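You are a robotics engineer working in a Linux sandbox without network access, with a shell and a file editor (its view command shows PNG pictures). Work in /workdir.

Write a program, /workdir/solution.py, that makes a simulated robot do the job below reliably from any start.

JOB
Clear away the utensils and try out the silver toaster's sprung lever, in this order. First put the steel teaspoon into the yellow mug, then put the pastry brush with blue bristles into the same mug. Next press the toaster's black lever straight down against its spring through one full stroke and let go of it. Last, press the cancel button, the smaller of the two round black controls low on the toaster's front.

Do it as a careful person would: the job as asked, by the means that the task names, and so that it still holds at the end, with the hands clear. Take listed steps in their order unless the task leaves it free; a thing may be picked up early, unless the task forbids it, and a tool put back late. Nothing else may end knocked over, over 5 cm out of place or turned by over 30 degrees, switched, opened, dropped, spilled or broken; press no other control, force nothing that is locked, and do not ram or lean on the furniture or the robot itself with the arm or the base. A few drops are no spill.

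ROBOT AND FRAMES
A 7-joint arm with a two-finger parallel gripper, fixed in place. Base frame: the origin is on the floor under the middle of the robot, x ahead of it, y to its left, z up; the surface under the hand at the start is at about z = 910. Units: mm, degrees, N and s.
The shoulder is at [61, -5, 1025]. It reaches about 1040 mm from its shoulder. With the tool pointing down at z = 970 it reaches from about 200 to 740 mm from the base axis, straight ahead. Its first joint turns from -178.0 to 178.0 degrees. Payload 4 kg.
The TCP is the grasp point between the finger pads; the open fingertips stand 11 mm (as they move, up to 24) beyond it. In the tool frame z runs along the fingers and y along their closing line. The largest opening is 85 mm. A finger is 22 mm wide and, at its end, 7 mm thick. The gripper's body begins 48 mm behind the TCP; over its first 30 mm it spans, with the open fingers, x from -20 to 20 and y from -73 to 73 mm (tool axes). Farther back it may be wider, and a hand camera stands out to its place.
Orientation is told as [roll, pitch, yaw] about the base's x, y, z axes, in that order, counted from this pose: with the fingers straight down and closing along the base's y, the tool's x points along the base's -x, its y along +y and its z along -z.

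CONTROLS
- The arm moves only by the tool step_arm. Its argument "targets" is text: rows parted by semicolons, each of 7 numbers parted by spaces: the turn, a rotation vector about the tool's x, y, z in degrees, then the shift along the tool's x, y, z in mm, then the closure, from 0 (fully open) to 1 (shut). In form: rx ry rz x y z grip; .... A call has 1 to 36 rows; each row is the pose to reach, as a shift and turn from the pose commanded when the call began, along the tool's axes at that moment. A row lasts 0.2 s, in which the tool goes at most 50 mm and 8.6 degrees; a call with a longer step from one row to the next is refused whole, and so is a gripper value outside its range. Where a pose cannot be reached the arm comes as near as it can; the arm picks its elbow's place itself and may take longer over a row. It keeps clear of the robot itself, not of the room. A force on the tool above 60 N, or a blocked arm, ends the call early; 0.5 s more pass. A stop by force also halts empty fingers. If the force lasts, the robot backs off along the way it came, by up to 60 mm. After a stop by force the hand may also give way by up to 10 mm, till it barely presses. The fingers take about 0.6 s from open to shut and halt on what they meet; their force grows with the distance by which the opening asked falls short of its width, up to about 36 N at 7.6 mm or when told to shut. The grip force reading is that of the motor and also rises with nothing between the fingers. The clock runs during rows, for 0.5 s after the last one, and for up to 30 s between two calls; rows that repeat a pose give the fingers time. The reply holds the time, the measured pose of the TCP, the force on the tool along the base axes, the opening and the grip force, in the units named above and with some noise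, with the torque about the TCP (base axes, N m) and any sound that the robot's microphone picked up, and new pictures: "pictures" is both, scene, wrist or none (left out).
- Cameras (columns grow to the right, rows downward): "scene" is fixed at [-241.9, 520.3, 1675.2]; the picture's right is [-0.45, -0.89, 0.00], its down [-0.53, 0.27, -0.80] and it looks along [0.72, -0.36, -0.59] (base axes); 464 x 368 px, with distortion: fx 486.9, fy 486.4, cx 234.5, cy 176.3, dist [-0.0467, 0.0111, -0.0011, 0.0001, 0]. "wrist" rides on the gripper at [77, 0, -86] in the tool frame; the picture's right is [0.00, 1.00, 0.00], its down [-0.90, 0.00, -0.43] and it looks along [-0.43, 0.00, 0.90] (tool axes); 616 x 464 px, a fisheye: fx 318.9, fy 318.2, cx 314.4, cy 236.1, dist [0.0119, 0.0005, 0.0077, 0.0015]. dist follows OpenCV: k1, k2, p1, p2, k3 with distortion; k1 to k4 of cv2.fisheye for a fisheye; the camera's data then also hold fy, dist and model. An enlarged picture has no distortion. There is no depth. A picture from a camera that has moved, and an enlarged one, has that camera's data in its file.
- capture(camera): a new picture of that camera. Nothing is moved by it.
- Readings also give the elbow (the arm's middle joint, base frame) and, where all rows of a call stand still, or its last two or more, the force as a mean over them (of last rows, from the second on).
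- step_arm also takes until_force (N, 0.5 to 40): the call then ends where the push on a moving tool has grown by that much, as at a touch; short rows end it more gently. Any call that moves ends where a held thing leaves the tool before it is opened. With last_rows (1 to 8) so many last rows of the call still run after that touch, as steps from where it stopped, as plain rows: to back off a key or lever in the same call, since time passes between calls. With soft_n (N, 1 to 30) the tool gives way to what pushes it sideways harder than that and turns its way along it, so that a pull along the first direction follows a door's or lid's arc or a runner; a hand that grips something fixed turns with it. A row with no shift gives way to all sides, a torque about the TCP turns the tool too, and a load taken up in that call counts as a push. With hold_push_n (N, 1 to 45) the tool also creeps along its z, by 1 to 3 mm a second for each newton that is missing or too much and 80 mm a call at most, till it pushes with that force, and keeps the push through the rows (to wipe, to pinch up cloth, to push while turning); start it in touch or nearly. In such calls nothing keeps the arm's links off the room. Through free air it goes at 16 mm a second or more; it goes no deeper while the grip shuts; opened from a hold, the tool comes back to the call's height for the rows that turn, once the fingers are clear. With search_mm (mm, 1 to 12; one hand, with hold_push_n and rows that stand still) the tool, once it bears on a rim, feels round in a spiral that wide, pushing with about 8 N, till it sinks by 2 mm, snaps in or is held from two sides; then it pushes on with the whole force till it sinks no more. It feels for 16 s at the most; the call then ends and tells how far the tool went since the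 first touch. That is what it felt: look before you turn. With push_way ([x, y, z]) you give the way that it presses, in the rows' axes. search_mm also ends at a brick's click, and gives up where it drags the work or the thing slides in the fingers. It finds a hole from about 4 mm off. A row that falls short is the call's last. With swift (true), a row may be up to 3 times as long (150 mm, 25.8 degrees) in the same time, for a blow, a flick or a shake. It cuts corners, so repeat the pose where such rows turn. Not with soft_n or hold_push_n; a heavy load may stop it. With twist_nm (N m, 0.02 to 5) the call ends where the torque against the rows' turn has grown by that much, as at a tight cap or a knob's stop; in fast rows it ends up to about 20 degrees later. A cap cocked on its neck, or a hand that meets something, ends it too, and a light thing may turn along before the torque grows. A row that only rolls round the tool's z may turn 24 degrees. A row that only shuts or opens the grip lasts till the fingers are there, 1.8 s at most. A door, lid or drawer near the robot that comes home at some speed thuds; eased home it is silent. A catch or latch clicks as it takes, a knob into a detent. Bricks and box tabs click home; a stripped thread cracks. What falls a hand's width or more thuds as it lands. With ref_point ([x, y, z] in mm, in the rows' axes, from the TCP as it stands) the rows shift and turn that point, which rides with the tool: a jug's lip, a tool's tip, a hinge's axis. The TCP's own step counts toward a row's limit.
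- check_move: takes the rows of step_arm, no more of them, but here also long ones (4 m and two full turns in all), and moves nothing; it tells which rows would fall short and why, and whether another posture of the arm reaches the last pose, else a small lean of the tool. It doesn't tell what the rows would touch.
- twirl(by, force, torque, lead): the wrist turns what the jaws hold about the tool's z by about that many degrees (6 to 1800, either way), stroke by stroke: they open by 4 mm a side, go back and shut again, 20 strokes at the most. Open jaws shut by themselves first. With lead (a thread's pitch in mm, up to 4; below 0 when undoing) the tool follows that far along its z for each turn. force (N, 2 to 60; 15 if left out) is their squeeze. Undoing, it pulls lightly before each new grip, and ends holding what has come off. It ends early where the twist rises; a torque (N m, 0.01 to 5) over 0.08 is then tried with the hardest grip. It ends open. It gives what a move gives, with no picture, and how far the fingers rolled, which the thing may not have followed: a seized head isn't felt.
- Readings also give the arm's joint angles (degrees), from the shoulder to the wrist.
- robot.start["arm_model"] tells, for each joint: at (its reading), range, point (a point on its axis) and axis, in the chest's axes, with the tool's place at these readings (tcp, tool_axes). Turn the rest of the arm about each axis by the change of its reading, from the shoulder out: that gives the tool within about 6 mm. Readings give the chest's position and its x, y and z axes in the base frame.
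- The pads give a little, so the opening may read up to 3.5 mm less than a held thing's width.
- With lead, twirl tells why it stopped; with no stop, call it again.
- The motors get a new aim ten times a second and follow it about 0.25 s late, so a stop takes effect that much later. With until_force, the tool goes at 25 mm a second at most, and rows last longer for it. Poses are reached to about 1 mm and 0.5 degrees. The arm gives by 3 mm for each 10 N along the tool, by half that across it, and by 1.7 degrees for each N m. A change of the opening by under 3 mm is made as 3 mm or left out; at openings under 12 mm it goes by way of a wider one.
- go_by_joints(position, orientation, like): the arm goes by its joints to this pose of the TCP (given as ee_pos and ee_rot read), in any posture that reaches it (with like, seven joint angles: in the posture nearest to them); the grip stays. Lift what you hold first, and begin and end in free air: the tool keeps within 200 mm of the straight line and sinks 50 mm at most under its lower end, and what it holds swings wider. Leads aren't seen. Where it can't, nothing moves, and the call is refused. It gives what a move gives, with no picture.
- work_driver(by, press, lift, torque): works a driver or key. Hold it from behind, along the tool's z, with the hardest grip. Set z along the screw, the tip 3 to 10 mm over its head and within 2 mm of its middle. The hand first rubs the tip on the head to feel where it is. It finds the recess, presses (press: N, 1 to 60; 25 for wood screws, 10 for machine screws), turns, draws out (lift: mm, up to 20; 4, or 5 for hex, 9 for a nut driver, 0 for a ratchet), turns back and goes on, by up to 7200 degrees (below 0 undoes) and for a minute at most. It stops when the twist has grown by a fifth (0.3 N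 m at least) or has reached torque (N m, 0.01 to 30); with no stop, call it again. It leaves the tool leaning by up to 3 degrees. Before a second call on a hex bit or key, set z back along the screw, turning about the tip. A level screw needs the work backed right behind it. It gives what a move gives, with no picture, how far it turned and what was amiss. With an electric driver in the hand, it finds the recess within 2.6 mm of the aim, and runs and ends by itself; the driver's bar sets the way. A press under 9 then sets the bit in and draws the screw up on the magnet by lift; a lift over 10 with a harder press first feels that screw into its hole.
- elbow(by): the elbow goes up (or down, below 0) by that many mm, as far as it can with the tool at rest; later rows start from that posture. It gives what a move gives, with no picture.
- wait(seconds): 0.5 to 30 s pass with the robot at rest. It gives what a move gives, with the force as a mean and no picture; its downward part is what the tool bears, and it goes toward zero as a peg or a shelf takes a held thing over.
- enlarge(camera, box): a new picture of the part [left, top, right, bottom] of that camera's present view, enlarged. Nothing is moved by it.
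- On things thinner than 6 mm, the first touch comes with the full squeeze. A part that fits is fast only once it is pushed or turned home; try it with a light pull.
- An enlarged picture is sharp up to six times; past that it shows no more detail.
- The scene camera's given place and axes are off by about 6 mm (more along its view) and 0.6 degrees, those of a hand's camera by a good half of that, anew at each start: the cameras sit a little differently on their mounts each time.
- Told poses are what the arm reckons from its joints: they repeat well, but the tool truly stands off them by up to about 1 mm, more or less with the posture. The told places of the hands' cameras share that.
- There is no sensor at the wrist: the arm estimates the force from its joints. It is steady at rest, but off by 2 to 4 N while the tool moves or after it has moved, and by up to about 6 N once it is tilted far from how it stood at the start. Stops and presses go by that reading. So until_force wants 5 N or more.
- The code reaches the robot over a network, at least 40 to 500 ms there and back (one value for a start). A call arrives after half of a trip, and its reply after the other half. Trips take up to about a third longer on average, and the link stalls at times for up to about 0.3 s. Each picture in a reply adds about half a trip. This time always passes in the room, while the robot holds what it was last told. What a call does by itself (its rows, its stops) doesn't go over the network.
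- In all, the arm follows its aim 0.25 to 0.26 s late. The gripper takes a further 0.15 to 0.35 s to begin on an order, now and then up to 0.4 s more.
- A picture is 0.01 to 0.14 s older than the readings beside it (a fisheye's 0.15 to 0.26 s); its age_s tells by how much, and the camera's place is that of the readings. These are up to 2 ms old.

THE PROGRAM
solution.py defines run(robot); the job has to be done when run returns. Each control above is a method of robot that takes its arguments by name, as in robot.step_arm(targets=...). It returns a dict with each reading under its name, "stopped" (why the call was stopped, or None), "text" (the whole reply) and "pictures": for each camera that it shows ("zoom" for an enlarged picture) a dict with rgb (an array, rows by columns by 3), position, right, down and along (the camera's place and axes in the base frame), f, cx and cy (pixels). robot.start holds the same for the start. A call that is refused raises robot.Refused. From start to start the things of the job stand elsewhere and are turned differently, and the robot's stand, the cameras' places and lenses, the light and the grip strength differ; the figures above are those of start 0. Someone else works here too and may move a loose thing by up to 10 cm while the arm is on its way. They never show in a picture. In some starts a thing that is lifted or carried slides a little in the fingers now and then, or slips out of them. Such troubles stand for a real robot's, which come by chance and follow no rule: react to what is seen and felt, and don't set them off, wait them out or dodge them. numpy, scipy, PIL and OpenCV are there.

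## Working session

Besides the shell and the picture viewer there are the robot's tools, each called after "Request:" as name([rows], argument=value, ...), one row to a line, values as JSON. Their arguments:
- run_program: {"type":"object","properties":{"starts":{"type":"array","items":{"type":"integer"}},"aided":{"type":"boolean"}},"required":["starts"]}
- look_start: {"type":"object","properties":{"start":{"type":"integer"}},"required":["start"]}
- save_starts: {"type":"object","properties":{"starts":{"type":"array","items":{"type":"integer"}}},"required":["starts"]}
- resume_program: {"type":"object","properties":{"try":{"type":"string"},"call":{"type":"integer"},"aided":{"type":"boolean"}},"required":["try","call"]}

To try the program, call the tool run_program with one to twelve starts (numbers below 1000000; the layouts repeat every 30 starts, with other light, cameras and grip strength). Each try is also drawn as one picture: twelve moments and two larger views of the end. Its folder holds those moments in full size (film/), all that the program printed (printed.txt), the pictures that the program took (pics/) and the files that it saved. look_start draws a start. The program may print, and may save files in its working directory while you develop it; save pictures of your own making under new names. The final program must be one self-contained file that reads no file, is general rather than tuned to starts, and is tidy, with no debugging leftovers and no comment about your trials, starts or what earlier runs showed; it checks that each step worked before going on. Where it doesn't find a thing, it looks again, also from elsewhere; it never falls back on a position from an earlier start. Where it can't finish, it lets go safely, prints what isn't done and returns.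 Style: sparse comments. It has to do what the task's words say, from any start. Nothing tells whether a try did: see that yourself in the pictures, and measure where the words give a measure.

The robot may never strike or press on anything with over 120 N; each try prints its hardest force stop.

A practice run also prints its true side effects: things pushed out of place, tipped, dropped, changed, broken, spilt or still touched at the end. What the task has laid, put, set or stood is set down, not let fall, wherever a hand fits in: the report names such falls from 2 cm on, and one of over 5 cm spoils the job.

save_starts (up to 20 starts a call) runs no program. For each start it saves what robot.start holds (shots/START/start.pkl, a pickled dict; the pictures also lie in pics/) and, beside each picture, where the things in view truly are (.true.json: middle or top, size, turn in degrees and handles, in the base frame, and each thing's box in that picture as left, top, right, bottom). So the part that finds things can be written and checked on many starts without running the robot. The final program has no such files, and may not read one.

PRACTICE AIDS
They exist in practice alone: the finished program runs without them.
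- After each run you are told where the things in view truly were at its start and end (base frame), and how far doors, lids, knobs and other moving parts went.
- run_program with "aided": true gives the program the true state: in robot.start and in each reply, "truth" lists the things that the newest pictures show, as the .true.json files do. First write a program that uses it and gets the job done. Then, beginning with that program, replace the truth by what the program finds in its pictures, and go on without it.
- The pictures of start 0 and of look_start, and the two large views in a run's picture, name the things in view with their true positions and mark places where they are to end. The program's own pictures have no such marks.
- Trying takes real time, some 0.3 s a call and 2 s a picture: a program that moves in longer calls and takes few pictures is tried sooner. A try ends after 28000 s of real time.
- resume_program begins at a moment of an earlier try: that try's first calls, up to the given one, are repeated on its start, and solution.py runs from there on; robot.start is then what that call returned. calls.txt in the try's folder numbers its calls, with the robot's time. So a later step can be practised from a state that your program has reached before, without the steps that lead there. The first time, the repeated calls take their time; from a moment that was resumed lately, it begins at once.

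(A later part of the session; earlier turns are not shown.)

```bash
cd /workdir && sed -n 1,520p solution.py
```

```text
"""Puts a teaspoon and a pastry brush into a mug, then works a toaster's lever and cancel button.

A pose is (x, y, z, heading, tilt, bank): the hand camera's side of the tool faces `heading`,
and the fingers point away from straight down by `tilt` toward that side and `bank` to its left.
"""
from contextlib import suppress
from copy import copy
from dataclasses import dataclass, replace
from functools import partial
from itertools import chain, product

import cv2
import numpy as np
from scipy import ndimage, optimize
from scipy.spatial.transform import Rotation

UP = np.array([0.0, 0.0, 1.0])
NOMINAL_COUNTER = 910.0
FREE_AIR = 380.0
MAX_OPENING = 85.0
FINGERTIP = 24.0
CAMERA = np.array([77.0, 0.0, -86.0])
MAST = np.array([-95.0, 195.0])

MUG_RADIUS, MUG_BORE, MUG_HEIGHT, MUG_FLOOR = 39.0, 35.0, 95.0, 6.0
KETTLE_RADIUS, KETTLE_HEIGHT = 102.0, 245.0
SOCKET_HEIGHTS, PLUG_DEPTH = np.array([120.0, 215.0]), 30.0

# Toaster frame: x from its middle toward its back, y to the left, z up from the counter.
TOASTER_HALF = np.array([135.0, 85.0])
TOASTER_HEIGHT = 190.0
KNOB = np.array([-151.0, 0.0, 163.0])
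KNOB_HALF = np.array([7.5, 15.5, 6.5])
LEVER_STROKE = 76.0
DIAL = np.array([-143.0, -30.0, 38.0])
BUTTON = np.array([-138.0, 30.0, 38.0])


@dataclass(frozen=True)
class Utensil:
    name: str
    profile: tuple  # distance from the head's tip, half width, height over the axis
    head_length: float
    handle_height: float
    holds: tuple  # from the head's tip to where the handle may be gripped, best first
    least_hold: float  # the shortest of them from which the tip reaches the mug's floor
    thickness: float
    hollow: float  # depth of the head as a share of its half width
    least_match: float  # other things in the pictures may look this much like it

    @property
    def length(self):
        return self.profile[-1][0]

    def section(self, distance):
        """Half width and height over the axis at a distance from the tip."""
        stations, half_widths, heights = np.transpose(self.profile)
        return np.interp(distance, stations, half_widths), np.interp(distance, stations, heights)

    def reaches_floor(self, hold, slope):
        """Whether the hand stays clear of a mug's rim with the head sloping away from it by this many degrees."""
        return slope > -6 and hold + 0.55 * (slope - 25) > self.least_hold

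    def width(self, hold):
        """The greatest width between the fingers of a grip at this distance from the tip."""
        return 2 * self.section(hold + np.linspace(-11, 11, 5))[0].max()


SPOON = Utensil(
    name="teaspoon",
    profile=((1, 2, 5), (4, 6.5, 5), (9, 10.3, 5), (16, 13, 5), (24, 14, 5), (32, 13, 5), (39, 10, 5), (44, 5.5, 6),
             (50, 2.3, 7), (62, 2.3, 7), (82, 3, 4), (115, 4.2, 0), (133, 4.2, -3), (138, 3, -3.5), (140, 1, -3.5)),
    head_length=46.0, handle_height=5.0, holds=(106.0, 116.0, 126.0, 72.0, 24.0), least_hold=86.0, thickness=2.0,
    hollow=0.5, least_match=0.33)
BRUSH = Utensil(
    name="pastry brush",
    profile=((0, 4, 0), (0.5, 16.5, 0), (57, 17.5, 0), (59, 12.3, 0), (100, 9.3, 0), (135, 8.3, 0), (198, 8.2, 0),
             (204, 5, 0), (206, 1.5, 0)),
    head_length=58.0, handle_height=5.5, holds=(132.0, 152.0, 116.0, 182.0, 76.0), least_hold=102.0, thickness=10.0,
    hollow=0.0, least_match=0.2)


class Failure(Exception):
    """A step of the job cannot be finished."""


class Blocked(Failure):
    """None of the ways to do something is clear and within reach."""


class Interrupted(Exception):
    """A move ended before its last pose."""


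# ---------------------------------------------------------------- geometry

def unit(v):
    return v / np.linalg.norm(v, axis=-1, keepdims=True)


def level(heading):
    a = np.radians(heading)
    return np.stack([np.cos(a), np.sin(a), np.zeros_like(a)], -1)


def bearing(v):
    return np.degrees(np.arctan2(v[1], v[0]))


def slope_of(v):
    return np.degrees(np.arctan2(v[2], np.hypot(v[0], v[1])))


def wrap(angle):
    return (angle + 180.0) % 360.0 - 180.0


def yaw_matrix(heading):
    return np.column_stack([level(heading), level(heading + 90.0), UP])


def tool_axes(pose):
    pose = np.asarray(pose, float)
    angles = pose[..., [3, 5, 4]].reshape(-1, 3) * [1, 1, -1]
    axes = Rotation.from_euler("ZXY", angles, degrees=True).as_matrix() * [1, -1, -1]
    return axes.reshape(pose.shape[:-1] + (3, 3))


def pose_with(point, target, heading, tilt):
    """The pose that brings a point of the tool to the target."""
    pose = np.array([0.0, 0.0, 0.0, heading, tilt, 0.0])
    pose[:3] = target - tool_axes(pose) @ point
    return pose


def shifted(pose, by):
    return pose + np.r_[by, 0.0, 0.0, 0.0]


def subdivide(paths, steps):
    paths = np.asarray(paths, float)
    share = (np.arange(1, steps + 1) / steps)[:, None]
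    between = paths[..., :-1, None, :] * (1 - share) + paths[..., 1:, None, :] * share
    return between.reshape(paths.shape[:-2] + (-1, paths.shape[-1]))


def box_distance(points, half, corner=0.0):
    over = np.abs(points) - (np.asarray(half) - corner)
    return np.linalg.norm(np.maximum(over, 0), axis=-1) + np.minimum(over.max(-1), 0) - corner


def rounded_edge(side, top, radius=0.0):
    side, top = side + radius, top + radius
    return np.hypot(np.maximum(side, 0), np.maximum(top, 0)) + np.minimum(np.maximum(side, top), 0) - radius


def cylinder_distance(points, foot, radius, height):
    side = np.hypot(points[..., 0] - foot[0], points[..., 1] - foot[1]) - radius
    return rounded_edge(side, points[..., 2] - foot[2] - height)


def segment_distance(points, a, b):
    share = np.clip((points - a) @ (b - a) / ((b - a) @ (b - a)), 0, 1)
    return np.linalg.norm(points - a - share[..., None] * (b - a), axis=-1)


def beads(a, b, radius, spacing=1.3):
    """Spheres (x, y, z, radius) along a segment."""
    a, b = np.asarray(a, float), np.asarray(b, float)
    count = int(np.ceil(np.linalg.norm(b - a) / (spacing * radius))) + 1
    return np.column_stack([np.linspace(a, b, count), np.full(count, radius)])


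def fingertip(opening):
    return FINGERTIP - 13.0 * (opening / MAX_OPENING) ** 4


def finger_spheres(opening):
    half, tip = opening / 2, fingertip(opening)
    parts = []
    for side, edge in product((-1, 1), (-1, 1)):
        pad, back = (7.5 * edge, side * (half + 3.5)), (4.0 * edge, side * (half + 7.0))
        parts += [beads((*pad, tip - 3.5), (*pad, tip - 10), 3.5, 2.0),
                  beads((*back, tip - 14), (*back, tip - 32), 7.0)]
    return np.vstack(parts)


def hand_spheres(opening):
    half, tip = opening / 2, fingertip(opening)
    parts = [beads((0, 0, -118), (0, 0, -260), 40, 0.7), [[0, 0, -310, 58]],
             beads((-42, 0, -95), (-42, 0, -110), 19), [[85, 0, -99, 22], [55, 0, -115, 14]],
             beads((60, -32, -152), (60, 32, -152), 21)]
    for side in (-1, 1):
        knuckle = (0, side * (half + 20), tip - 50)
        parts += [[[0, side * (half + 8), tip - 50, 14]],
                  beads(knuckle, (0, side * (54 + 0.12 * opening), -62 - 0.3 * opening), 13),
                  beads((0, side * 22, -68), (0, side * 22, -92), 22)]
        parts += [[[edge * 10, side * (half + 8), tip - 62, 10]] for edge in (-1, 1)]
    return np.vstack(parts)


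@dataclass
class Lie:
    """Where a utensil is: its head's tip and the direction from handle to head."""
    tip: np.ndarray
    axis: np.ndarray
    roll: float = 0.0
    leaning: bool = False

    @property
    def slope(self):
        return slope_of(self.axis)

    def values(self, item):
        return np.r_[self.back(item.length / 2), bearing(self.axis), self.slope, self.roll]

    def back(self, distance):
        return self.tip - distance * self.axis

    def moved_from(self, other, length):
        return max(np.linalg.norm(self.back(d) - other.back(d)) for d in (0.0, length))


@dataclass
class Held:
    """A utensil in the fingers; its lie is in the tool frame."""
    item: Utensil
    lie: Lie
    grip: object

    @property
    def hold(self):
        return (self.lie.tip - (FINGERTIP - 5) * UP) @ self.lie.axis

    @property
    def suits_mug(self):
        return self.lie.axis[0] > 0.2 and self.item.reaches_floor(self.hold, self.lie.slope)

    def spheres(self):
        item, lie = self.item, self.lie
        parts = [beads(lie.back(item.head_length), lie.back(item.length - 6), 6.0, 2.5)]
        for edge in (-1, 1):
            offset = np.array([0.0, edge * (item.section(24)[0] - 6), 0.0])
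            parts.append(beads(lie.back(6) + offset, lie.back(item.head_length - 6) + offset, 6.0, 2.5))
        return np.vstack(parts)


class World:
    """What has been found so far, and how far points are from it."""

    def __init__(self):
        self.counter = NOMINAL_COUNTER
        self.toaster = None
        self.kettle = None
        self.kettle_handle = 0.0
        self.mug = None
        self.mug_handle = 0.0
        self.lever_down = 0.0
        self.edges = {}
        self.lying = {}
        self.in_mug = {}

    def to_toaster(self, points):
        return (points - np.r_[self.toaster[:2], self.counter]) @ yaw_matrix(self.toaster[2])

    def from_toaster(self, points):
        return points @ yaw_matrix(self.toaster[2]).T + np.r_[self.toaster[:2], self.counter]

    def mug_foot(self):
        return np.r_[self.mug, self.counter]

    def note(self, item, lie):
        """Records a utensil as standing in the mug or as lying somewhere."""
        self.in_mug.pop(item, None)
        low, high = sorted((lie.tip - self.mug_foot(), lie.back(item.length) - self.mug_foot()), key=lambda end: end[2])
        if np.linalg.norm(low[:2]) < MUG_RADIUS and low[2] < MUG_HEIGHT / 2 and high[2] > MUG_HEIGHT:
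            self.in_mug[item] = Lie(low, unit(low - high))
        else:
            self.lying[item] = lie

    def bound_sides(self):
        """Where the counter runs on, the work keeps to the stretch with the known things."""
        for name, turn in (("left", 90), ("right", -90)):
            normal = level(self.toaster[2] + turn)
            things = [thing[:2] @ normal[:2] for thing in (self.kettle, self.mug) if thing is not None]
            self.edges.setdefault(name, (normal, 230 + max(self.toaster[:2] @ normal[:2] + 250, *things)))

    def inside_counter(self, points):
        gaps = [offset - points @ normal for normal, offset in self.edges.values()]
        return np.min(gaps, 0) if gaps else np.full(points.shape[:-1], 1e3)

    def distance(self, points, ignore=()):
        gaps = [np.full(points.shape[:-1], 1e3)]
        if "counter" not in ignore:
            gaps.append(points[..., 2] - self.counter)
        for name, overhang in (("back", 0.0), ("left", 130.0), ("right", 130.0)):
            if name in self.edges:
                normal, offset = self.edges[name]
                gaps.append(offset + overhang - points @ normal)
                if name == "back":
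                    low, high = self.counter + SOCKET_HEIGHTS
                    beyond = np.maximum(low - points[..., 2], points[..., 2] - high)
                    gaps.append(rounded_edge(gaps[-1] - PLUG_DEPTH, beyond))
        if self.kettle is not None:
            foot = np.r_[self.kettle, self.counter]
            gaps.append(cylinder_distance(points, foot, KETTLE_RADIUS, KETTLE_HEIGHT))
            handle = (points - foot) @ yaw_matrix(self.kettle_handle)
            gaps.append(box_distance(handle - [100, 0, 120], (55, 25, 120), 20.0))
        if self.toaster is not None:
            local = self.to_toaster(points)
            if "toaster" not in ignore:
                side = box_distance(local[..., :2], TOASTER_HALF, 32.0)
                gaps.append(rounded_edge(side, local[..., 2] - TOASTER_HEIGHT, 12.0))
                gaps.append(np.linalg.norm(local - DIAL - [5, 0, 0], axis=-1) - 15.0)
            if "knob" not in ignore:
                swept = UP * self.lever_down / 2
                gaps.append(box_distance(local - KNOB + swept, KNOB_HALF + swept, 3.0))
        if self.mug is not None and "mug" not in ignore:
            foot = self.mug_foot()
            radius = np.linalg.norm(points[..., :2] - self.mug, axis=-1)
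            wall = np.maximum(radius - MUG_RADIUS, MUG_BORE - radius if "mouth" in ignore else -np.inf)
            gaps.append(rounded_edge(wall, points[..., 2] - foot[2] - MUG_HEIGHT))
            handle = (points - foot) @ yaw_matrix(self.mug_handle)
            gaps.append(box_distance(handle - [56, 0, 52], (22, 9, 36), 8.0))
            for item, lie in self.in_mug.items():
                if item.name not in ignore:
                    gaps.append(segment_distance(points - foot, lie.tip, lie.back(item.length)) - 12.0)
        for item, lie in self.lying.items():
            if item.name not in ignore:
                gaps.append(segment_distance(points, lie.tip, lie.back(item.length)) - 10.0)
        return np.min(gaps, 0)

    def hides(self, eye, points):
        """Whether the mug or the toaster stands between the eye and the points."""
        def way_up(height):
            below = np.maximum(self.counter + height - points[..., 2:], 0)
            return (eye - points) * below / np.maximum(eye[2] - points[..., 2:], below + 1e-6) + 1e-9

        start, way = points[..., :2] - self.mug, way_up(MUG_HEIGHT)[..., :2]
        part = np.clip(-(start * way).sum(-1) / (way * way).sum(-1), 0, 1)[..., None]
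        first, nearest, last = (np.linalg.norm(start + share * way, axis=-1) for share in (0, part, 1))
        by_mug = (nearest < MUG_RADIUS) & (np.maximum(first, last) > MUG_BORE)
        start, way = self.to_toaster(points), way_up(TOASTER_HEIGHT - 4) @ yaw_matrix(self.toaster[2])
        faces = np.sign(way[..., :2]) * (TOASTER_HALF - 5)
        near, far = ((sign * faces - start[..., :2]) / way[..., :2] for sign in (-1, 1))
        by_toaster = near.max(-1).clip(0) < far.min(-1).clip(None, 1)
        return by_mug & (start[..., 2] < MUG_HEIGHT) | by_toaster & (start[..., 2] < TOASTER_HEIGHT - 4)

    def clearance(self, poses, spheres, ignore=()):
        poses = np.asarray(poses, float)
        points = poses[..., None, :3] + spheres[:, :3] @ np.swapaxes(tool_axes(poses), -1, -2)
        return (self.distance(points, ignore) - spheres[:, 3]).min(-1)


# ---------------------------------------------------------------- the arm

def measured_axes(reading):
    return Rotation.from_euler("xyz", reading["ee_rot"], degrees=True).as_matrix() * [-1, 1, -1]


class Kinematics:
    """Predicts, for many tool paths at once, how the joints would follow them."""

    def __init__(self, start):
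        model = start["arm_model"]
        chest = np.array(start["chest axes"], float)
        self.zero = np.array(model["at"], float)
        self.limit = np.array(model["range"], float)
        self.points = np.array(model["point"]) @ chest + start["chest position"]
        self.axes = unit(np.array(model["axis"]) @ chest)
        self.cross = np.array([np.cross(np.eye(3), axis) for axis in self.axes])
        self.tcp = np.array(model["tcp"]) @ chest + start["chest position"]
        self.tool = Rotation.from_matrix((np.array(model["tool_axes"]) @ chest).T).as_matrix()

    def forward(self, joints):
        angle = np.radians(joints - self.zero)[..., None, None]
        turns = np.eye(3) + np.sin(angle) * self.cross + (1 - np.cos(angle)) * (self.cross @ self.cross)
        turn, shift = np.tile(np.eye(3), (len(joints), 1, 1)), np.zeros((len(joints), 3))
        points, axes = [], []
        for i in range(7):
            points.append(turn @ self.points[i] + shift)
            axes.append(turn @ self.axes[i])
            turn = turn @ turns[:, i]
            shift = points[-1] - turn @ self.points[i]
        return turn @ self.tcp + shift, turn @ self.tool, np.stack(points, 1), np.stack(axes, 1)

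    def room(self, joints):
        return np.minimum(joints - self.limit[:, 0], self.limit[:, 1] - joints)

    def track(self, joints, paths, rounds=3):
        """Joint angles and the remaining miss (mm) at every pose of every path."""
        joints = np.broadcast_to(joints, (len(paths), 7)).astype(float)
        wanted = tool_axes(paths)
        history, misses = [], []
        for t in range(paths.shape[1]):
            for k in range(rounds + 1):
                tcp, tool, points, axes = self.forward(joints)
                twist = Rotation.from_matrix(wanted[:, t] @ np.swapaxes(tool, 1, 2)).as_rotvec()
                error = np.hstack([(paths[:, t, :3] - tcp) / 300, twist])[..., None]
                if k == rounds:
                    break
                rows = np.concatenate([np.cross(axes, tcp[:, None] - points) / 300, axes], 2)
                jacobian = np.swapaxes(rows, 1, 2)
                inverse = rows @ np.linalg.inv(jacobian @ rows + 1e-3 * np.eye(6))
                crowding = np.clip(1 - self.room(joints) / 25, 0, 1)
                relief = (0.1 * (k == 0) * crowding * np.sign(self.limit.mean(1) - joints))[..., None]
                step = (relief + inverse @ (error - jacobian @ relief))[..., 0]
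                step *= 0.35 / np.maximum(np.abs(step).max(1, keepdims=True), 0.35)
                joints = np.clip(joints + np.degrees(step), *self.limit.T)
            history.append(joints)
            misses.append(300 * np.linalg.norm(error[..., 0], axis=1))
        return np.stack(history, 1), np.stack(misses, 1)

    def elbow_and_wrist(self, joints):
        points = self.forward(joints.reshape(-1, 7))[2].reshape(joints.shape + (3,))
        return points[..., 3, :], points[..., 5, :]

    def swing(self, joints):
        """How far the elbow stands beside the upright plane through shoulder and wrist."""
        elbow, wrist = self.elbow_and_wrist(joints)
        return np.abs(((elbow - self.points[1]) * unit(np.cross(UP, wrist - self.points[1]))).sum(-1))

    def strain(self, joints, misses):
        """Cost per pose for nearing joint limits or the robot's mast, a straight wrist, a low elbow or a miss."""
        elbow, wrist = (np.linalg.norm(point[..., :2] - MAST, axis=-1) for point in self.elbow_and_wrist(joints))
        mast = np.clip((240 - elbow) / 50, 0, None) ** 2 + np.clip((310 - wrist) / 70, 0, None) ** 2
        crowding = np.clip(1 - self.room(joints) / [30, 30, 30, 20, 30, 18, 50], 0, 1)
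        straight = np.clip(1 - np.abs(joints[..., 5]) / 30, 0, 1)
        swing = np.clip(self.swing(joints) - 100, 0, None) / 150
        return 4 * (crowding ** 2).sum(-1) + 2 * straight ** 2 + swing ** 2 + mast + np.clip(misses - 3, 0, 40) / 2


class Arm:
    def __init__(self, robot):
        self.robot = robot
        self.reading = robot.start
        self.kinematics = Kinematics(robot.start)
        self.grip = 1 - min(self.width / MAX_OPENING, 1.0)
        self.pose = self.measured_pose(0.0)

    @property
    def position(self):
        return np.array(self.reading["ee_pos"], float)

    @property
    def joints(self):
        return np.array(self.reading["joint angles"], float)

    @property
    def width(self):
        return self.reading["grip_width"]

    @property
    def force(self):
        return np.array(self.reading.get("mean force", self.reading["contact_force"]), float)

    def measured_pose(self, near_heading):
        turn = Rotation.from_matrix(measured_axes(self.reading) * [1, -1, -1])
        heading, bank, tilt = turn.as_euler("ZXY", degrees=True)
        return np.r_[self.position, near_heading + wrap(heading - near_heading), -tilt, bank]

    def to_base(self, lie):
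        axes = measured_axes(self.reading)
        return Lie(self.position + axes @ lie.tip, axes @ lie.axis)

    def rows(self, poses):
        axes = measured_axes(self.reading)
        turns = Rotation.from_matrix(axes.T @ tool_axes(poses)).as_rotvec(degrees=True)
        for before, turn in zip(turns, turns[1:]):
            if np.linalg.norm(turn - before) > 180:
                turn -= 360 * unit(turn)
        table = np.column_stack([turns, (poses[:, :3] - self.position) @ axes, np.full(len(poses), self.grip)])
        return "; ".join(" ".join(f"{value:.3f}" for value in row) for row in table)

    def steps(self, waypoints, mm, degrees):
        poses, last = [], np.r_[self.position, self.pose[3:]]
        turns = 360 * np.round((last[3] - waypoints[0][3]) / 360)
        for pose in waypoints:
            pose = pose + [0, 0, 0, turns, 0, 0]
            change = pose - last
            turn = np.linalg.norm(change[3:]) * (1.2 if last[5] or pose[5] else 1.0)
            count = int(np.ceil(max(np.linalg.norm(change[:3]) / mm, turn / degrees, 1)))
            poses.append(subdivide([last, pose], count))
            last = pose
        return np.vstack(poses)

    def can_follow(self, waypoints):
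        for mm, degrees in ((120, 30), (250, 60)):
            poses = self.steps(waypoints, mm, degrees)
            if len(poses) <= 36:
                break
        with suppress(self.robot.Refused):
            return "would fall short" not in self.robot.check_move(targets=self.rows(poses[:36]))
        return False

    def send(self, poses, **options):
        self.reading = self.robot.step_arm(targets=self.rows(poses), **options)
        turns = Rotation.from_matrix(measured_axes(self.reading).T @ tool_axes(poses)).magnitude()
        misses = np.linalg.norm(poses[:, :3] - self.position, axis=1) + 200 * turns
        arrived = not self.reading["stopped"] and misses[-1] < 14
        self.pose = poses[-1].copy() if arrived else self.measured_pose(poses[misses.argmin(), 3])
        return arrived

    def move(self, *waypoints, mm=35.0, degrees=6.5):
        poses = self.steps(waypoints, mm, degrees)
        for part in np.array_split(poses, int(np.ceil(len(poses) / 26))):
            if not self.send(part):
                raise Interrupted(self.reading["stopped"] or "the arm fell short")

    def feel(self, pose, newtons, mm):
        """Moves toward the pose until something pushes back; tells whether it did."""
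        poses = self.steps([pose], mm, 3.0)
        for part in np.array_split(poses, int(np.ceil(len(poses) / 36))):
            if not self.send(part, until_force=newtons):
                return True
        return False

    def rest(self, rows, **options):
        self.reading = self.robot.step_arm(targets="; ".join([f"0 0 0 0 0 0 {self.grip:.4f}"] * rows), **options)
```

```bash
cd /workdir && sed -n 520,1020p solution.py
```

```text
    def open_to(self, opening):
        grip = 1 - opening / MAX_OPENING
        if grip != self.grip:
            self.grip = grip
            self.rest(4)

    def rise_to(self, height):
        with suppress(Interrupted):
            self.move(shifted(self.pose, max(height - self.pose[2], 0) * UP), mm=20)

    def untwist(self):
        """Takes the posture in which the arm lies in one upright plane; the hand needs free air round it."""
        facing = float(bearing(self.position - self.kinematics.points[1]))
        axes = tool_axes([0, 0, 0, facing, 22, 0])
        angles = Rotation.from_matrix(axes * [-1, 1, -1]).as_euler("xyz", degrees=True)
        with suppress(self.robot.Refused):
            self.reading = self.robot.go_by_joints(position=self.position.tolist(), orientation=angles.tolist(),
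                                                   like=[facing, 5, 0, 58, 0, 95, 0])
            self.pose = self.measured_pose(facing)

    def raise_elbow(self):
        if self.kinematics.swing(self.joints) > 70:
            with suppress(self.robot.Refused):
                self.reading = self.robot.elbow(by=300)


# ---------------------------------------------------------------- routes

PROHIBITIVE = 50.0


@dataclass
class Plan:
    """Poses to pass once the first of them is reached, and how poor a choice they are."""
    poses: list
    cost: float = 0.0
    choice: object = None


def tightness(gap, wanted):
    """Cost of a clearance: none from the wanted one on, prohibitive near contact."""
    return 4 * np.clip(1 - gap / wanted, 0, None) ** 2 + PROHIBITIVE * (gap < 0.2 * wanted)


class Planner:
    def __init__(self, arm, world):
        self.arm, self.world = arm, world
        self.random = np.random.default_rng(0)

    def effort(self, joints, paths):
        """What each pose of each path asks of the arm, and by how much the tool would miss it."""
        kinematics = self.arm.kinematics
        joints, misses = kinematics.track(joints, paths)
        elbow, wrist = kinematics.elbow_and_wrist(joints)
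        forearm = np.stack([elbow, (elbow + wrist) / 2, (elbow + 3 * wrist) / 4], -2)
        gap = self.world.distance(forearm).min(-1) - 60
        return kinematics.strain(joints, misses) + tightness(gap, 60), misses

    def rank(self, plans):
        """Adds what each plan asks of the arm, and sorts by cost."""
        plans = sorted((plan for plan in plans if plan.cost < PROHIBITIVE), key=lambda plan: plan.cost)[:200]
        if not plans:
            return []
        shoulder = self.arm.kinematics.points[1]
        paths = np.array([plan.poses for plan in plans])
        first = paths[:, 0]
        facing = bearing((first[:, :3] - shoulder).T)
        home = np.column_stack([shoulder + 400 * level(facing) + 125 * UP, facing, np.zeros((len(first), 2))])
        seed = np.tile([0.0, 13, 0, 78, 0, 89, 0], (len(first), 1))
        seed[:, 0] = facing
        best = np.full(len(plans), np.inf)
        offset = wrap(first[:, 3] - facing)
        for turn in (offset, offset - 360 * np.sign(offset)):
            turned = paths.copy()
            turned[..., 3] += (facing + turn - first[:, 3])[:, None]
            lead = subdivide(np.stack([home, turned[:, 0]], 1), 12)
            effort = self.effort(seed, np.concatenate([lead, subdivide(turned, 2)], 1))[0]
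            best = np.minimum(best, effort[:, 11:].max(1))
        ranked = [Plan(plan.poses, plan.cost + effort, plan.choice) for plan, effort in zip(plans, best)]
        return sorted((plan for plan in ranked if plan.cost < PROHIBITIVE), key=lambda plan: plan.cost)

    def candidates(self, start, goal, count):
        """Routes of six poses: up, across by two free points, and down."""
        draw, shoulder = self.random, self.arm.kinematics.points[1]
        routes = np.tile(subdivide([start, goal], 3)[[0, 0, 0, 1, 2, 2]], (count, 1, 1))
        routes[:, :2] = start
        outward = routes[:, 2:4, :2] - shoulder[:2]
        radius = np.linalg.norm(outward, axis=-1, keepdims=True)
        widened = np.maximum(radius, draw.uniform(200, 520, (count, 1, 1)))
        spread = draw.uniform(0, 1, (count, 1)) ** 1.5
        detour = draw.normal(0, 100, (count, 1, 2)) + draw.normal(0, 60, (count, 2, 2))
        routes[1:, 2:4, :2] = (shoulder[:2] + outward * widened / radius + spread[..., None] * detour)[1:]
        low = min(start[2], goal[2])
        height = draw.uniform(low, max(low + 40, self.world.counter + 340), (count, 1))
        height[0] = spread[0] = 0
        routes[:, 2:4, 2] = np.maximum(routes[:, 2:4, 2] - 60 * spread, height)
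        for end in (1, 4):
            climb = np.maximum(height[:, 0] - routes[:, end, 2], 0)
            routes[:, end, 2] += climb * draw.uniform(0, 1.5, count).clip(0, 1)
        share = np.sort(np.clip([1 / 3, 2 / 3] + spread * draw.normal(0, 0.3, (count, 2)), 0, 1))
        routes[:, 2:4, 3] = start[3] + share * (goal[3] - start[3])
        upright = routes[:, 2:4, 4] * draw.uniform(0, 1, (count, 1))
        routes[:, 2:4, 4] += spread * (draw.normal(0, 15, (count, 1)) - upright)
        return routes

    def route_cost(self, routes, spheres, load):
        world = self.world
        poses = np.concatenate([routes[:, :1], subdivide(routes, 6)], 1)
        gap = world.clearance(poses, spheres)
        strides = np.linalg.norm(np.diff(poses, axis=1, prepend=poses[:, :1]) * [1, 1, 1, 2, 2, 2], axis=2)
        travel = np.cumsum(strides, 1)
        # Near either end no more room is asked for than that end itself has.
        wanted = np.minimum(gap[:, :1] + 0.2 * travel, gap[:, -1:] + 0.2 * (travel[:, -1:] - travel))
        shortfall = (np.minimum(wanted, 45.0) - gap).clip(0)
        intrusion = (np.minimum(wanted - 3, 14.0) - gap).clip(0).max(1)
        lowest = poses[..., :3] + tool_axes(poses) @ (FINGERTIP * UP if load is None else load)
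        height = lowest[..., 2] - world.counter
        risk = np.ones_like(height)
        if world.mug is not None:
            beside_mug = np.linalg.norm(lowest[..., :2] - world.mug, axis=-1) < 200
            risk += 3.0 * beside_mug * (height < MUG_HEIGHT + 25 + 50 * len(world.in_mug))
        if load is not None:
            risk += height / 100 + 3 * np.clip(1 - world.inside_counter(lowest) / 130, 0, 3)
            risk += 2.0 * (box_distance(world.to_toaster(lowest)[..., :2], TOASTER_HALF) < 40)
        return (risk * strides).sum(1) / 600 + (shortfall.max(1) / 15) ** 2 + PROHIBITIVE * (intrusion > 0)

    def routes(self, plan, spheres, load, rounds):
        """Clear routes through the plan that the joints should manage, best first, with their costs."""
        start, poses = self.arm.pose, np.array(plan.poses)
        turn = wrap(poses[0, 3] - start[3])
        changes = [c for c in (turn, turn - 360 * np.sign(turn)) if abs(self.arm.joints[6] + c) < 300] or [turn]
        goals = [np.r_[poses[0, :3], start[3] + change, poses[0, 4:]] for change in changes]
        fresh = np.vstack([self.candidates(start, goal, 40 * rounds) for goal in goals])
        best = []
        for _ in range(rounds):
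            cost = self.route_cost(fresh, spheres, load)
            keep = np.argsort(cost)[:60]
            paths = np.concatenate([fresh[keep], fresh[keep, -1:] + poses[1:] - poses[0]], 1)
            effort, misses = self.effort(self.arm.joints, subdivide(paths, 4))
            cost = cost[keep] + 0.5 * effort[:, 4:].max(1) + effort[:, 19:].max(1) + PROHIBITIVE * (misses.max(1) > 20)
            best = sorted(best + list(zip(cost, paths)), key=lambda option: option[0])[:6]
            fresh = np.repeat([path[:6] for _, path in best], 12, 0)
            jitter = self.random.normal(0, 1, fresh.shape) * [35, 35, 30, 14, 9, 0]
            fresh[:, 1:5] += (jitter * self.random.uniform(0, 1, (len(fresh), 6, 1)) ** 2)[:, 1:5]
        return [option for option in best if option[0] < PROHIBITIVE]

    def spheres(self, held):
        hand = [hand_spheres(self.arm.width), finger_spheres(self.arm.width)[::2]]
        return np.vstack(hand if held is None else hand + [held.spheres()])

    def edge_out(self, held):
        """A short move up and away from the robot, for when no whole route can be followed."""
        arm, spheres = self.arm, self.spheres(held)
        wanted = min(self.world.clearance(arm.pose, spheres) - 1, 20)
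        for ahead, up, upright in product((90, 40, 0), (90, 40), (0.5, 1.0)):
            pose = shifted(arm.pose, (ahead, 0, up)) * [1, 1, 1, 1, upright, upright]
            if self.world.clearance(subdivide([arm.pose, pose], 5), spheres).min() > wanted and arm.can_follow([pose]):
                return arm.move(pose, mm=20, degrees=5)

    def reach(self, plans, held=None):
        """Takes the arm to the first pose of the best plan that it can carry out; None if there is none."""
        if not plans:
            return None
        arm = self.arm
        spheres, load, speed = self.spheres(held), None, dict(mm=35.0, degrees=6.5)
        if held is not None:
            load, speed = held.lie.back(held.item.length / 2), dict(mm=22.0, degrees=5.0)
            gaps = self.world.clearance([plan.poses[0] for plan in plans], held.spheres())
            plans = [replace(plan, cost=plan.cost + tightness(gap, 35)) for plan, gap in zip(plans, gaps)]
        ranked = self.rank(plans)
        if ranked:
            arm.raise_elbow()
        for rounds, group in ((2, ranked[:2]), (3, ranked[2:6]), (6, ranked[:16:3])):
            options = [(plan.cost + 0.5 * cost, path, plan)
                       for plan in group for cost, path in self.routes(plan, spheres, load, rounds)[:3]]
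            for _, path, plan in sorted(options, key=lambda option: option[0]):
                if arm.can_follow(path[1:]):
                    arm.move(*path[1:6], **speed)
                    return Plan(list(path[5:]), plan.cost, plan.choice)
        return None


# ---------------------------------------------------------------- pictures

OUTLINE_POINTS = 40


def ramp(x, low, high):
    return np.clip((x - low) / (high - low), 0, 1)


def blur(image, sigma):
    return cv2.GaussianBlur(image, (0, 0), sigma)


def sample(image, pixels):
    """Values at the pixels; NaN outside the picture."""
    flat = np.float32(pixels).reshape(-1, 2)
    padded = np.resize(flat, (len(flat) // 1000 + 1, 1000, 2))
    values = cv2.remap(image, padded, None, cv2.INTER_LINEAR, borderValue=[np.nan] * 4)
    return values.reshape(-1, *image.shape[2:])[:len(flat)].reshape(pixels.shape[:-1] + image.shape[2:])


class View:
    """A picture of the hand camera as maps of shade and colour, which are NaN where the hand hides the room."""

    def __init__(self, reading, mount_error=(0.0, 0.0, 0.0)):
        picture = reading["pictures"]["wrist"]
        self.tcp, self.tool = np.array(reading["ee_pos"], float), measured_axes(reading)
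        self.opening = reading["grip_width"]
        self.eye = picture["position"] + self.tool @ mount_error
        self.axes = np.column_stack([picture[name] for name in ("right", "down", "along")])
        self.focal = np.array([picture["f"], picture["fy"]])
        self.centre = np.array([picture["cx"], picture["cy"]])
        self.lens = np.r_[picture["dist"][::-1], 1.0]

        rgb = np.float32(picture["rgb"])
        self.hidden = self.hand_mask(rgb.shape[:2]) | self.lens_corners(rgb)
        white = self.white(rgb[~self.hidden])
        rgb = rgb / white
        self.brightness = rgb.mean(2)
        red, green, blue = np.moveaxis(blur(np.minimum(rgb, 255 / white.max()), 0.8), 2, 0)
        warmth = (red - blue) / (red + 0.12)
        hue = (green - blue) / np.maximum(red - blue, 0.02)
        self.dark = self.masked(ramp(rgb.max(2), 0.65, 0.3))
        self.yellow = self.masked(ramp(warmth, 0.08, 0.3) * ramp(hue, 0.58, 0.7))
        self.wood = self.masked(ramp(warmth, 0.12, 0.33) * ramp(hue, 0.7, 0.58))
        self.blue = self.masked(ramp((blue - red) / (blue + 0.12), 0.1, 0.3))

        shade = np.log(self.brightness + 0.08)
        down, right = np.gradient(blur(shade, 0.7) - blur(shade, 2.5))
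        xx, yy, xy = (blur(part, 0.9) for part in (right * right, down * down, right * down))
        energy = xx + yy + 0.015 ** 2
        self.shade, self.busy = self.masked(shade), self.masked((xx + yy) / energy)
        self.grain = np.dstack([self.masked((xx - yy) / energy), self.masked(2 * xy / energy)])

    def masked(self, image):
        return np.float32(np.where(self.hidden, np.nan, image))

    @staticmethod
    def white(colours):
        """The colour of the pale surfaces that fill most of the picture."""
        brightness = colours.sum(1)
        low, high = np.percentile(brightness, [35, 90])
        pale = colours[(brightness >= low) & (brightness <= high)]
        unclipped = colours[(brightness >= 0.6 * low) & (colours.max(1) < 248)]
        tint = np.median(unclipped / (unclipped.mean(1, keepdims=True) + 1), 0)
        return np.float32(tint * np.median(pale.mean(1)) + 1)

    @staticmethod
    def lens_corners(rgb):
        labels = ndimage.label(rgb.max(2) < 14)[0]
        corners = labels[[0, 0, -1, -1], [0, -1, 0, -1]]
        return ndimage.binary_dilation(np.isin(labels, corners[corners > 0]), iterations=6)

    def hand_mask(self, shape):
        palm = beads((12, -26, -59), (12, 26, -59), 15, 0.5)
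        spheres = np.vstack([finger_spheres(self.opening), hand_spheres(self.opening), palm])
        spheres = spheres[(spheres[:, 0] < 30) & (spheres[:, 2] > -100)]
        centres = self.tcp + spheres[:, :3] @ self.tool.T
        mask = np.zeros(shape, np.uint8)
        for (u, v), radius in zip(self.project(centres), spheres[:, 3] / self.pixel_size(centres)):
            cv2.circle(mask, (int(u), int(v)), int(1.05 * radius + 4), 1, -1)
        return mask > 0

    def without(self, covered):
        """This view with the edges in and next to some of its pixels left out."""
        view, blank = copy(self), np.float32(np.where(ndimage.maximum_filter(covered, 9), np.nan, 0))
        view.busy, view.grain = self.busy + blank, self.grain + blank[..., None]
        return view

    def paint(self, mask, body, value):
        cv2.fillPoly(mask, [np.int32(self.project(Outline(self, [body], 120).points))], value)

    def pixel_size(self, points):
        return np.linalg.norm(points - self.eye, axis=-1) / self.focal[0]

    def project(self, points):
        local = (points - self.eye) @ self.axes
        radius = np.hypot(local[..., 0], local[..., 1]) + 1e-9
        angle = np.minimum(np.arctan2(radius, local[..., 2]), 1.5)
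        stretch = angle * np.polyval(self.lens, angle ** 2) / radius
        return self.centre + self.focal * local[..., :2] * stretch[..., None]

    def rays(self, pixels):
        """Roughly where the pixels look."""
        angles = (pixels - self.centre) / self.focal
        angle = np.linalg.norm(angles, axis=-1, keepdims=True)
        return np.hstack([angles * np.sinc(angle / np.pi), np.cos(angle)]) @ self.axes.T

    def read(self, name, points):
        return sample(getattr(self, name), self.project(points))


def box(low, high):
    return np.array(list(product(*zip(low, high))), float)


def cylinder(foot, radius, height):
    return np.vstack([disc(foot, radius), disc(foot + height * UP, radius)])


def disc(centre, radius, axes=(0, 1)):
    points = np.tile(np.asarray(centre, float), (24, 1))
    points[:, axes] += radius * level(np.arange(0.0, 360, 15))[:, :2]
    return points


class Outline:
    """Points on the outlines of convex bodies, with the ways that lead out of them in a picture."""

    def __init__(self, view, bodies, count=OUTLINE_POINTS):
        self.view, points, ways, hulls = view, [], [], []
        for corners in bodies:
            rays = unit(corners - view.eye)
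            frame = Rotation.align_vectors([UP], [unit(rays.mean(0))])[0].apply(rays)
            order = cv2.convexHull(np.float32(frame[:, :2] / frame[:, 2:]), returnPoints=False)[:, 0]
            order = np.r_[order, order[0]]
            length = np.r_[0, np.cumsum(np.linalg.norm(np.diff(rays[order], axis=0), axis=1))]
            stops = (np.arange(count) + [[0.5], [0.51]]) * length[-1] / count
            here, ahead = np.stack([np.interp(stops, length, c) for c in corners[order].T], -1)
            pixels = view.project(here)
            points.append(here)
            ways.append(unit(view.project(ahead) - pixels)[:, ::-1] * [1, -1])
            hulls.append(np.float32(pixels))
            ways[-1] *= np.sign(((pixels - pixels.mean(0)) * ways[-1]).sum())
        self.points, self.ways = np.vstack(points), np.vstack(ways)
        free = [all(cv2.pointPolygonTest(hull, pixel.tolist(), False) < 0 for hull in hulls)
                for pixel in np.vstack(hulls) + 2 * self.ways]
        self.points, self.ways = self.points[free], self.ways[free]

    def contrast(self, image, points, bleed=0.0, reaches=(1.0, 2.2)):
        """How much higher the image is inside than outside when the outline lies on these points."""
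        pixels = self.view.project(points) + bleed * self.ways
        steps = [sample(image, pixels - r * self.ways) - sample(image, pixels + r * self.ways) for r in reaches]
        return np.mean(steps, 0)


def fit(score, guess, spread, sweep=300, size=30, rounds=20):
    """The best values within a spread round the guess, and their score; `score` takes many rows at once."""
    guess, spread = np.asarray(guess, float), np.asarray(spread, float)
    trials = guess + spread * np.random.default_rng(0).uniform(-1, 1, (sweep, len(guess)))
    trials[0] = guess
    scores = np.concatenate([score(part) for part in np.array_split(trials, sweep // 1000 + 1)])
    result = optimize.differential_evolution(
        lambda values: -score(values.T), np.column_stack([guess - spread, guess + spread]),
        init=trials[np.argsort(-scores)[:size]], seed=0, strategy="randtobest1bin", maxiter=rounds, tol=1e-4,
        polish=False, vectorized=True, updating="deferred")
    return result.x, -result.fun


# ---------------------------------------------------------------- finding the toaster, the counter and the mug

def find_mount_error(views):
    """How far the camera sits from its stated place, judged by where it shows the wide open fingers."""
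    view, half, tip = views[0], MAX_OPENING / 2, fingertip(MAX_OPENING)
    pads = [box((-11.0, side * half, tip - 37), (8.4, side * (half + 7.5), tip)) for side in (-1, 1)]
    outline = Outline(view, [view.tcp + pad @ view.tool.T for pad in pads], 80)
    local = (outline.points - view.tcp) @ view.tool
    free = (local[:, 2] > tip - 8) | ((local[:, 0] < 0) & (local[:, 2] > tip - 33))
    gloom = -np.log(np.mean([view.brightness for view in views], 0) + 0.08)
    error = np.zeros(3)
    for spread, reaches in ((13.0, (2, 5, 9)), (3.0, (1, 2))):
        def score(errors):
            steps = outline.contrast(gloom, outline.points - (errors @ view.tool.T)[:, None], 0, reaches)
            return np.tanh(steps[:, free]).mean(1)
        error = fit(score, error, [spread] * 3, 1000)[0]
    return error


def floor_grid(step, height, centre=(450.0, 0.0), half=(650.0, 900.0)):
    x, y = np.meshgrid(*[np.arange(c - h, c + h + 1, step) for c, h in zip(centre, half)], indexing="ij")
    return np.dstack([x, y, np.full_like(x, height)])


def overlay(views, name, points):
    """A map's mean at the points, in which near views count most; zero where none sees them."""
    values = np.array([view.read(name, points) for view in views])
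    weights = np.array([view.pixel_size(points) ** -2 for view in views]) * np.isfinite(values)
    return np.float32(np.nansum(values * weights, 0) / (weights.sum(0) + 1e-6))


def peaks(image, count, apart):
    rows, columns = np.nonzero((image == ndimage.maximum_filter(image, apart)) & (image > 0))
    order = np.argsort(-image[rows, columns])[:count]
    return list(zip(rows[order], columns[order]))


def place(points, poses, height):
    """Points of a thing for each of its poses (x, y, yaw) on a level."""
    ahead, left = level(poses[:, None, 2]), level(poses[:, None, 2] + 90)
    origin = np.column_stack([poses[:, :2], np.full(len(poses), height)])[:, None]
    return origin + points[:, :1] * ahead + points[:, 1:2] * left + points[:, 2:] * UP


def fit_outlines(views, name, bodies, pose, height, spreads):
    """Moves a thing on its level till its bodies stand out best in a map; gives its pose and how well they do."""
    gain, bleed = {"dark": (1.2, 0.0), "yellow": (4.0, 2.3)}[name]
    for spread in spreads:
        origin, turn, outlines = np.r_[pose[:2], height], yaw_matrix(pose[2]), []
        for view in views:
            parts = [origin + body @ turn.T for body in bodies((view.eye - origin) @ turn)]
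            if parts and np.isfinite(view.read(name, np.vstack(parts))).any():
                outlines.append(Outline(view, parts))
        if not outlines:
            return pose, 0.0

        def score(poses):
            moved = [place((outline.points - origin) @ turn, poses, height) for outline in outlines]
            steps = [outline.contrast(getattr(outline.view, name), points, bleed)
                     for outline, points in zip(outlines, moved)]
            return np.nansum(np.tanh(gain * np.hstack(steps)), 1) / OUTLINE_POINTS
        pose, quality = fit(score, pose, spread, int(60 + 2.5 * spread[0] ** 2))
    return pose, quality


def toaster_parts(eye, lever_down=0.0):
    """The toaster's black parts that show from an eye in its frame."""
    face, parts = -TOASTER_HALF[0], []
    if eye[2] > TOASTER_HEIGHT + 25:
        parts += [box((-84, 12 * side, TOASTER_HEIGHT), (84, 44 * side, TOASTER_HEIGHT)) for side in (-1, 1)]
    if eye[0] < face + 30:
        parts.append(KNOB - lever_down * UP + box(-KNOB_HALF, KNOB_HALF))
    if eye[0] < face - 40:
        parts.append(box((face, -3.4, 72), (face, 3.4, 166)))
        for centre, radius in ((DIAL, 11.8), (BUTTON, 6.3)):
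            parts.append(np.vstack([disc(centre, radius, (1, 2)), disc((face, *centre[1:]), radius, (1, 2))]))
    return parts


def find_toaster(views, world):
    """Looks for the two slots in a bright top, and tells front from back by the controls."""
    step = 6.0
    grid = floor_grid(step, world.counter + TOASTER_HEIGHT)
    dark, patch = overlay(views, "dark", grid), floor_grid(step, 0.0, (0, 0), (144, 144))
    yaws, matches = np.arange(-90.0, 90, 6), []
    for yaw in yaws:
        x, y = np.abs(np.moveaxis(patch @ yaw_matrix(yaw), 2, 0)[:2])
        slots, rim = (x < 84) & (y > 14) & (y < 44), (x < 115) & (y < 70) & ((x > 94) | (y > 54))
        matches.append(cv2.filter2D(dark, -1, slots / slots.sum() - rim / rim.sum()))
    best = np.argmax(matches, 0)
    guesses = [np.r_[grid[cell][:2], yaws[best[cell]] + turn]
               for cell, turn in product(peaks(np.max(matches, 0), 3, 25), (0, 180))]
    fits = [fit_outlines(views, "dark", toaster_parts, guess, world.counter, [(12, 12, 6)]) for guess in guesses]
    if fits:
        pose = max(fits, key=lambda found: found[1])[0]
        pose, quality = fit_outlines(views, "dark", toaster_parts, pose, world.counter, [(4, 4, 2)])
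        if quality > 0.8:
            return np.r_[pose[:2], wrap(pose[2])]
    return None


def refine_toaster(views, world):
    """The toaster's pose and how far down its lever is, from close views of its front; None if it isn't there."""
    fits = []
    for down in (0.0, LEVER_STROKE):
        parts, spreads = partial(toaster_parts, lever_down=down), [(10, 10, 1.0), (4, 4, 0.3)]
        pose, quality = fit_outlines(views, "dark", parts, world.toaster, world.counter, spreads)
        fits.append((quality, pose, down))
    quality, pose, down = max(fits, key=lambda found: found[0])
    return (pose, down) if quality > 1.2 else None


def find_edges(views, world):
    """The counter's bounds: long lines at its height that run square to the toaster."""
    edges = {}
    for name, turn, start in (("back", 0, 150), ("left", 90, 160), ("front", 180, 170), ("right", -90, 160)):
        normal, along = level(world.toaster[2] + turn), level(world.toaster[2] + turn + 90)
        span = np.arange(-300.0, 200, 5) * np.sign(turn) if abs(turn) == 90 else np.arange(-450.0, 450, 5)
        offsets = np.arange(start, 700.0, 4)
        points = world.from_toaster(np.zeros(3)) + offsets[:, None, None] * normal - span[:, None] * along
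        steps = np.abs([view.read("shade", points + 4 * normal) - view.read("shade", points - 4 * normal)
                        for view in views])
        strength = np.ma.median(np.ma.masked_invalid(steps), 0).filled(0).clip(0, 0.06)
        profile = np.percentile(strength, 30, axis=1)
        if profile.max() > 0.028:
            edges[name] = (normal, points[np.argmax(profile > 0.75 * profile.max()), 0] @ normal)
    return edges


def best_heading(views, name, foot, profile):
    """The side of an upright thing on which a map shows a handle of this profile (radius, height)."""
    headings, profile = np.arange(-180.0, 180, 5), np.asarray(profile, float)
    points = foot + profile[:, :1] * level(headings)[:, None] + profile[:, 1:] * UP
    return headings[ndimage.gaussian_filter1d(overlay(views, name, points).mean(1), 1.5, mode="wrap").argmax()]


def find_kettle(views, world):
    """A kettle's place and the side of its handle, by its round black lid and base; None if there is none."""
    grid = floor_grid(6.0, world.counter + KETTLE_HEIGHT - 17)
    lid = blur(overlay(views, "dark", grid), 5)
    lid *= (world.inside_counter(grid) > 60) & (box_distance(world.to_toaster(grid)[..., :2], TOASTER_HALF) > 60)
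    for cell in peaks(lid * (lid > 0.55), 1, 25):
        base, guess = [cylinder(np.zeros(3), 88.0, 14.0)], np.r_[grid[cell][:2], 0]
        pose, _ = fit_outlines(views, "dark", lambda eye: base, guess, world.counter, [(22, 22, 1), (5, 5, 1)])
        profile = [(90, 205), (110, 205), (128, 190), (132, 160), (132, 120), (120, 85)]
        return pose[:2], best_heading(views, "dark", np.r_[pose[:2], world.counter], profile)
    return None
```

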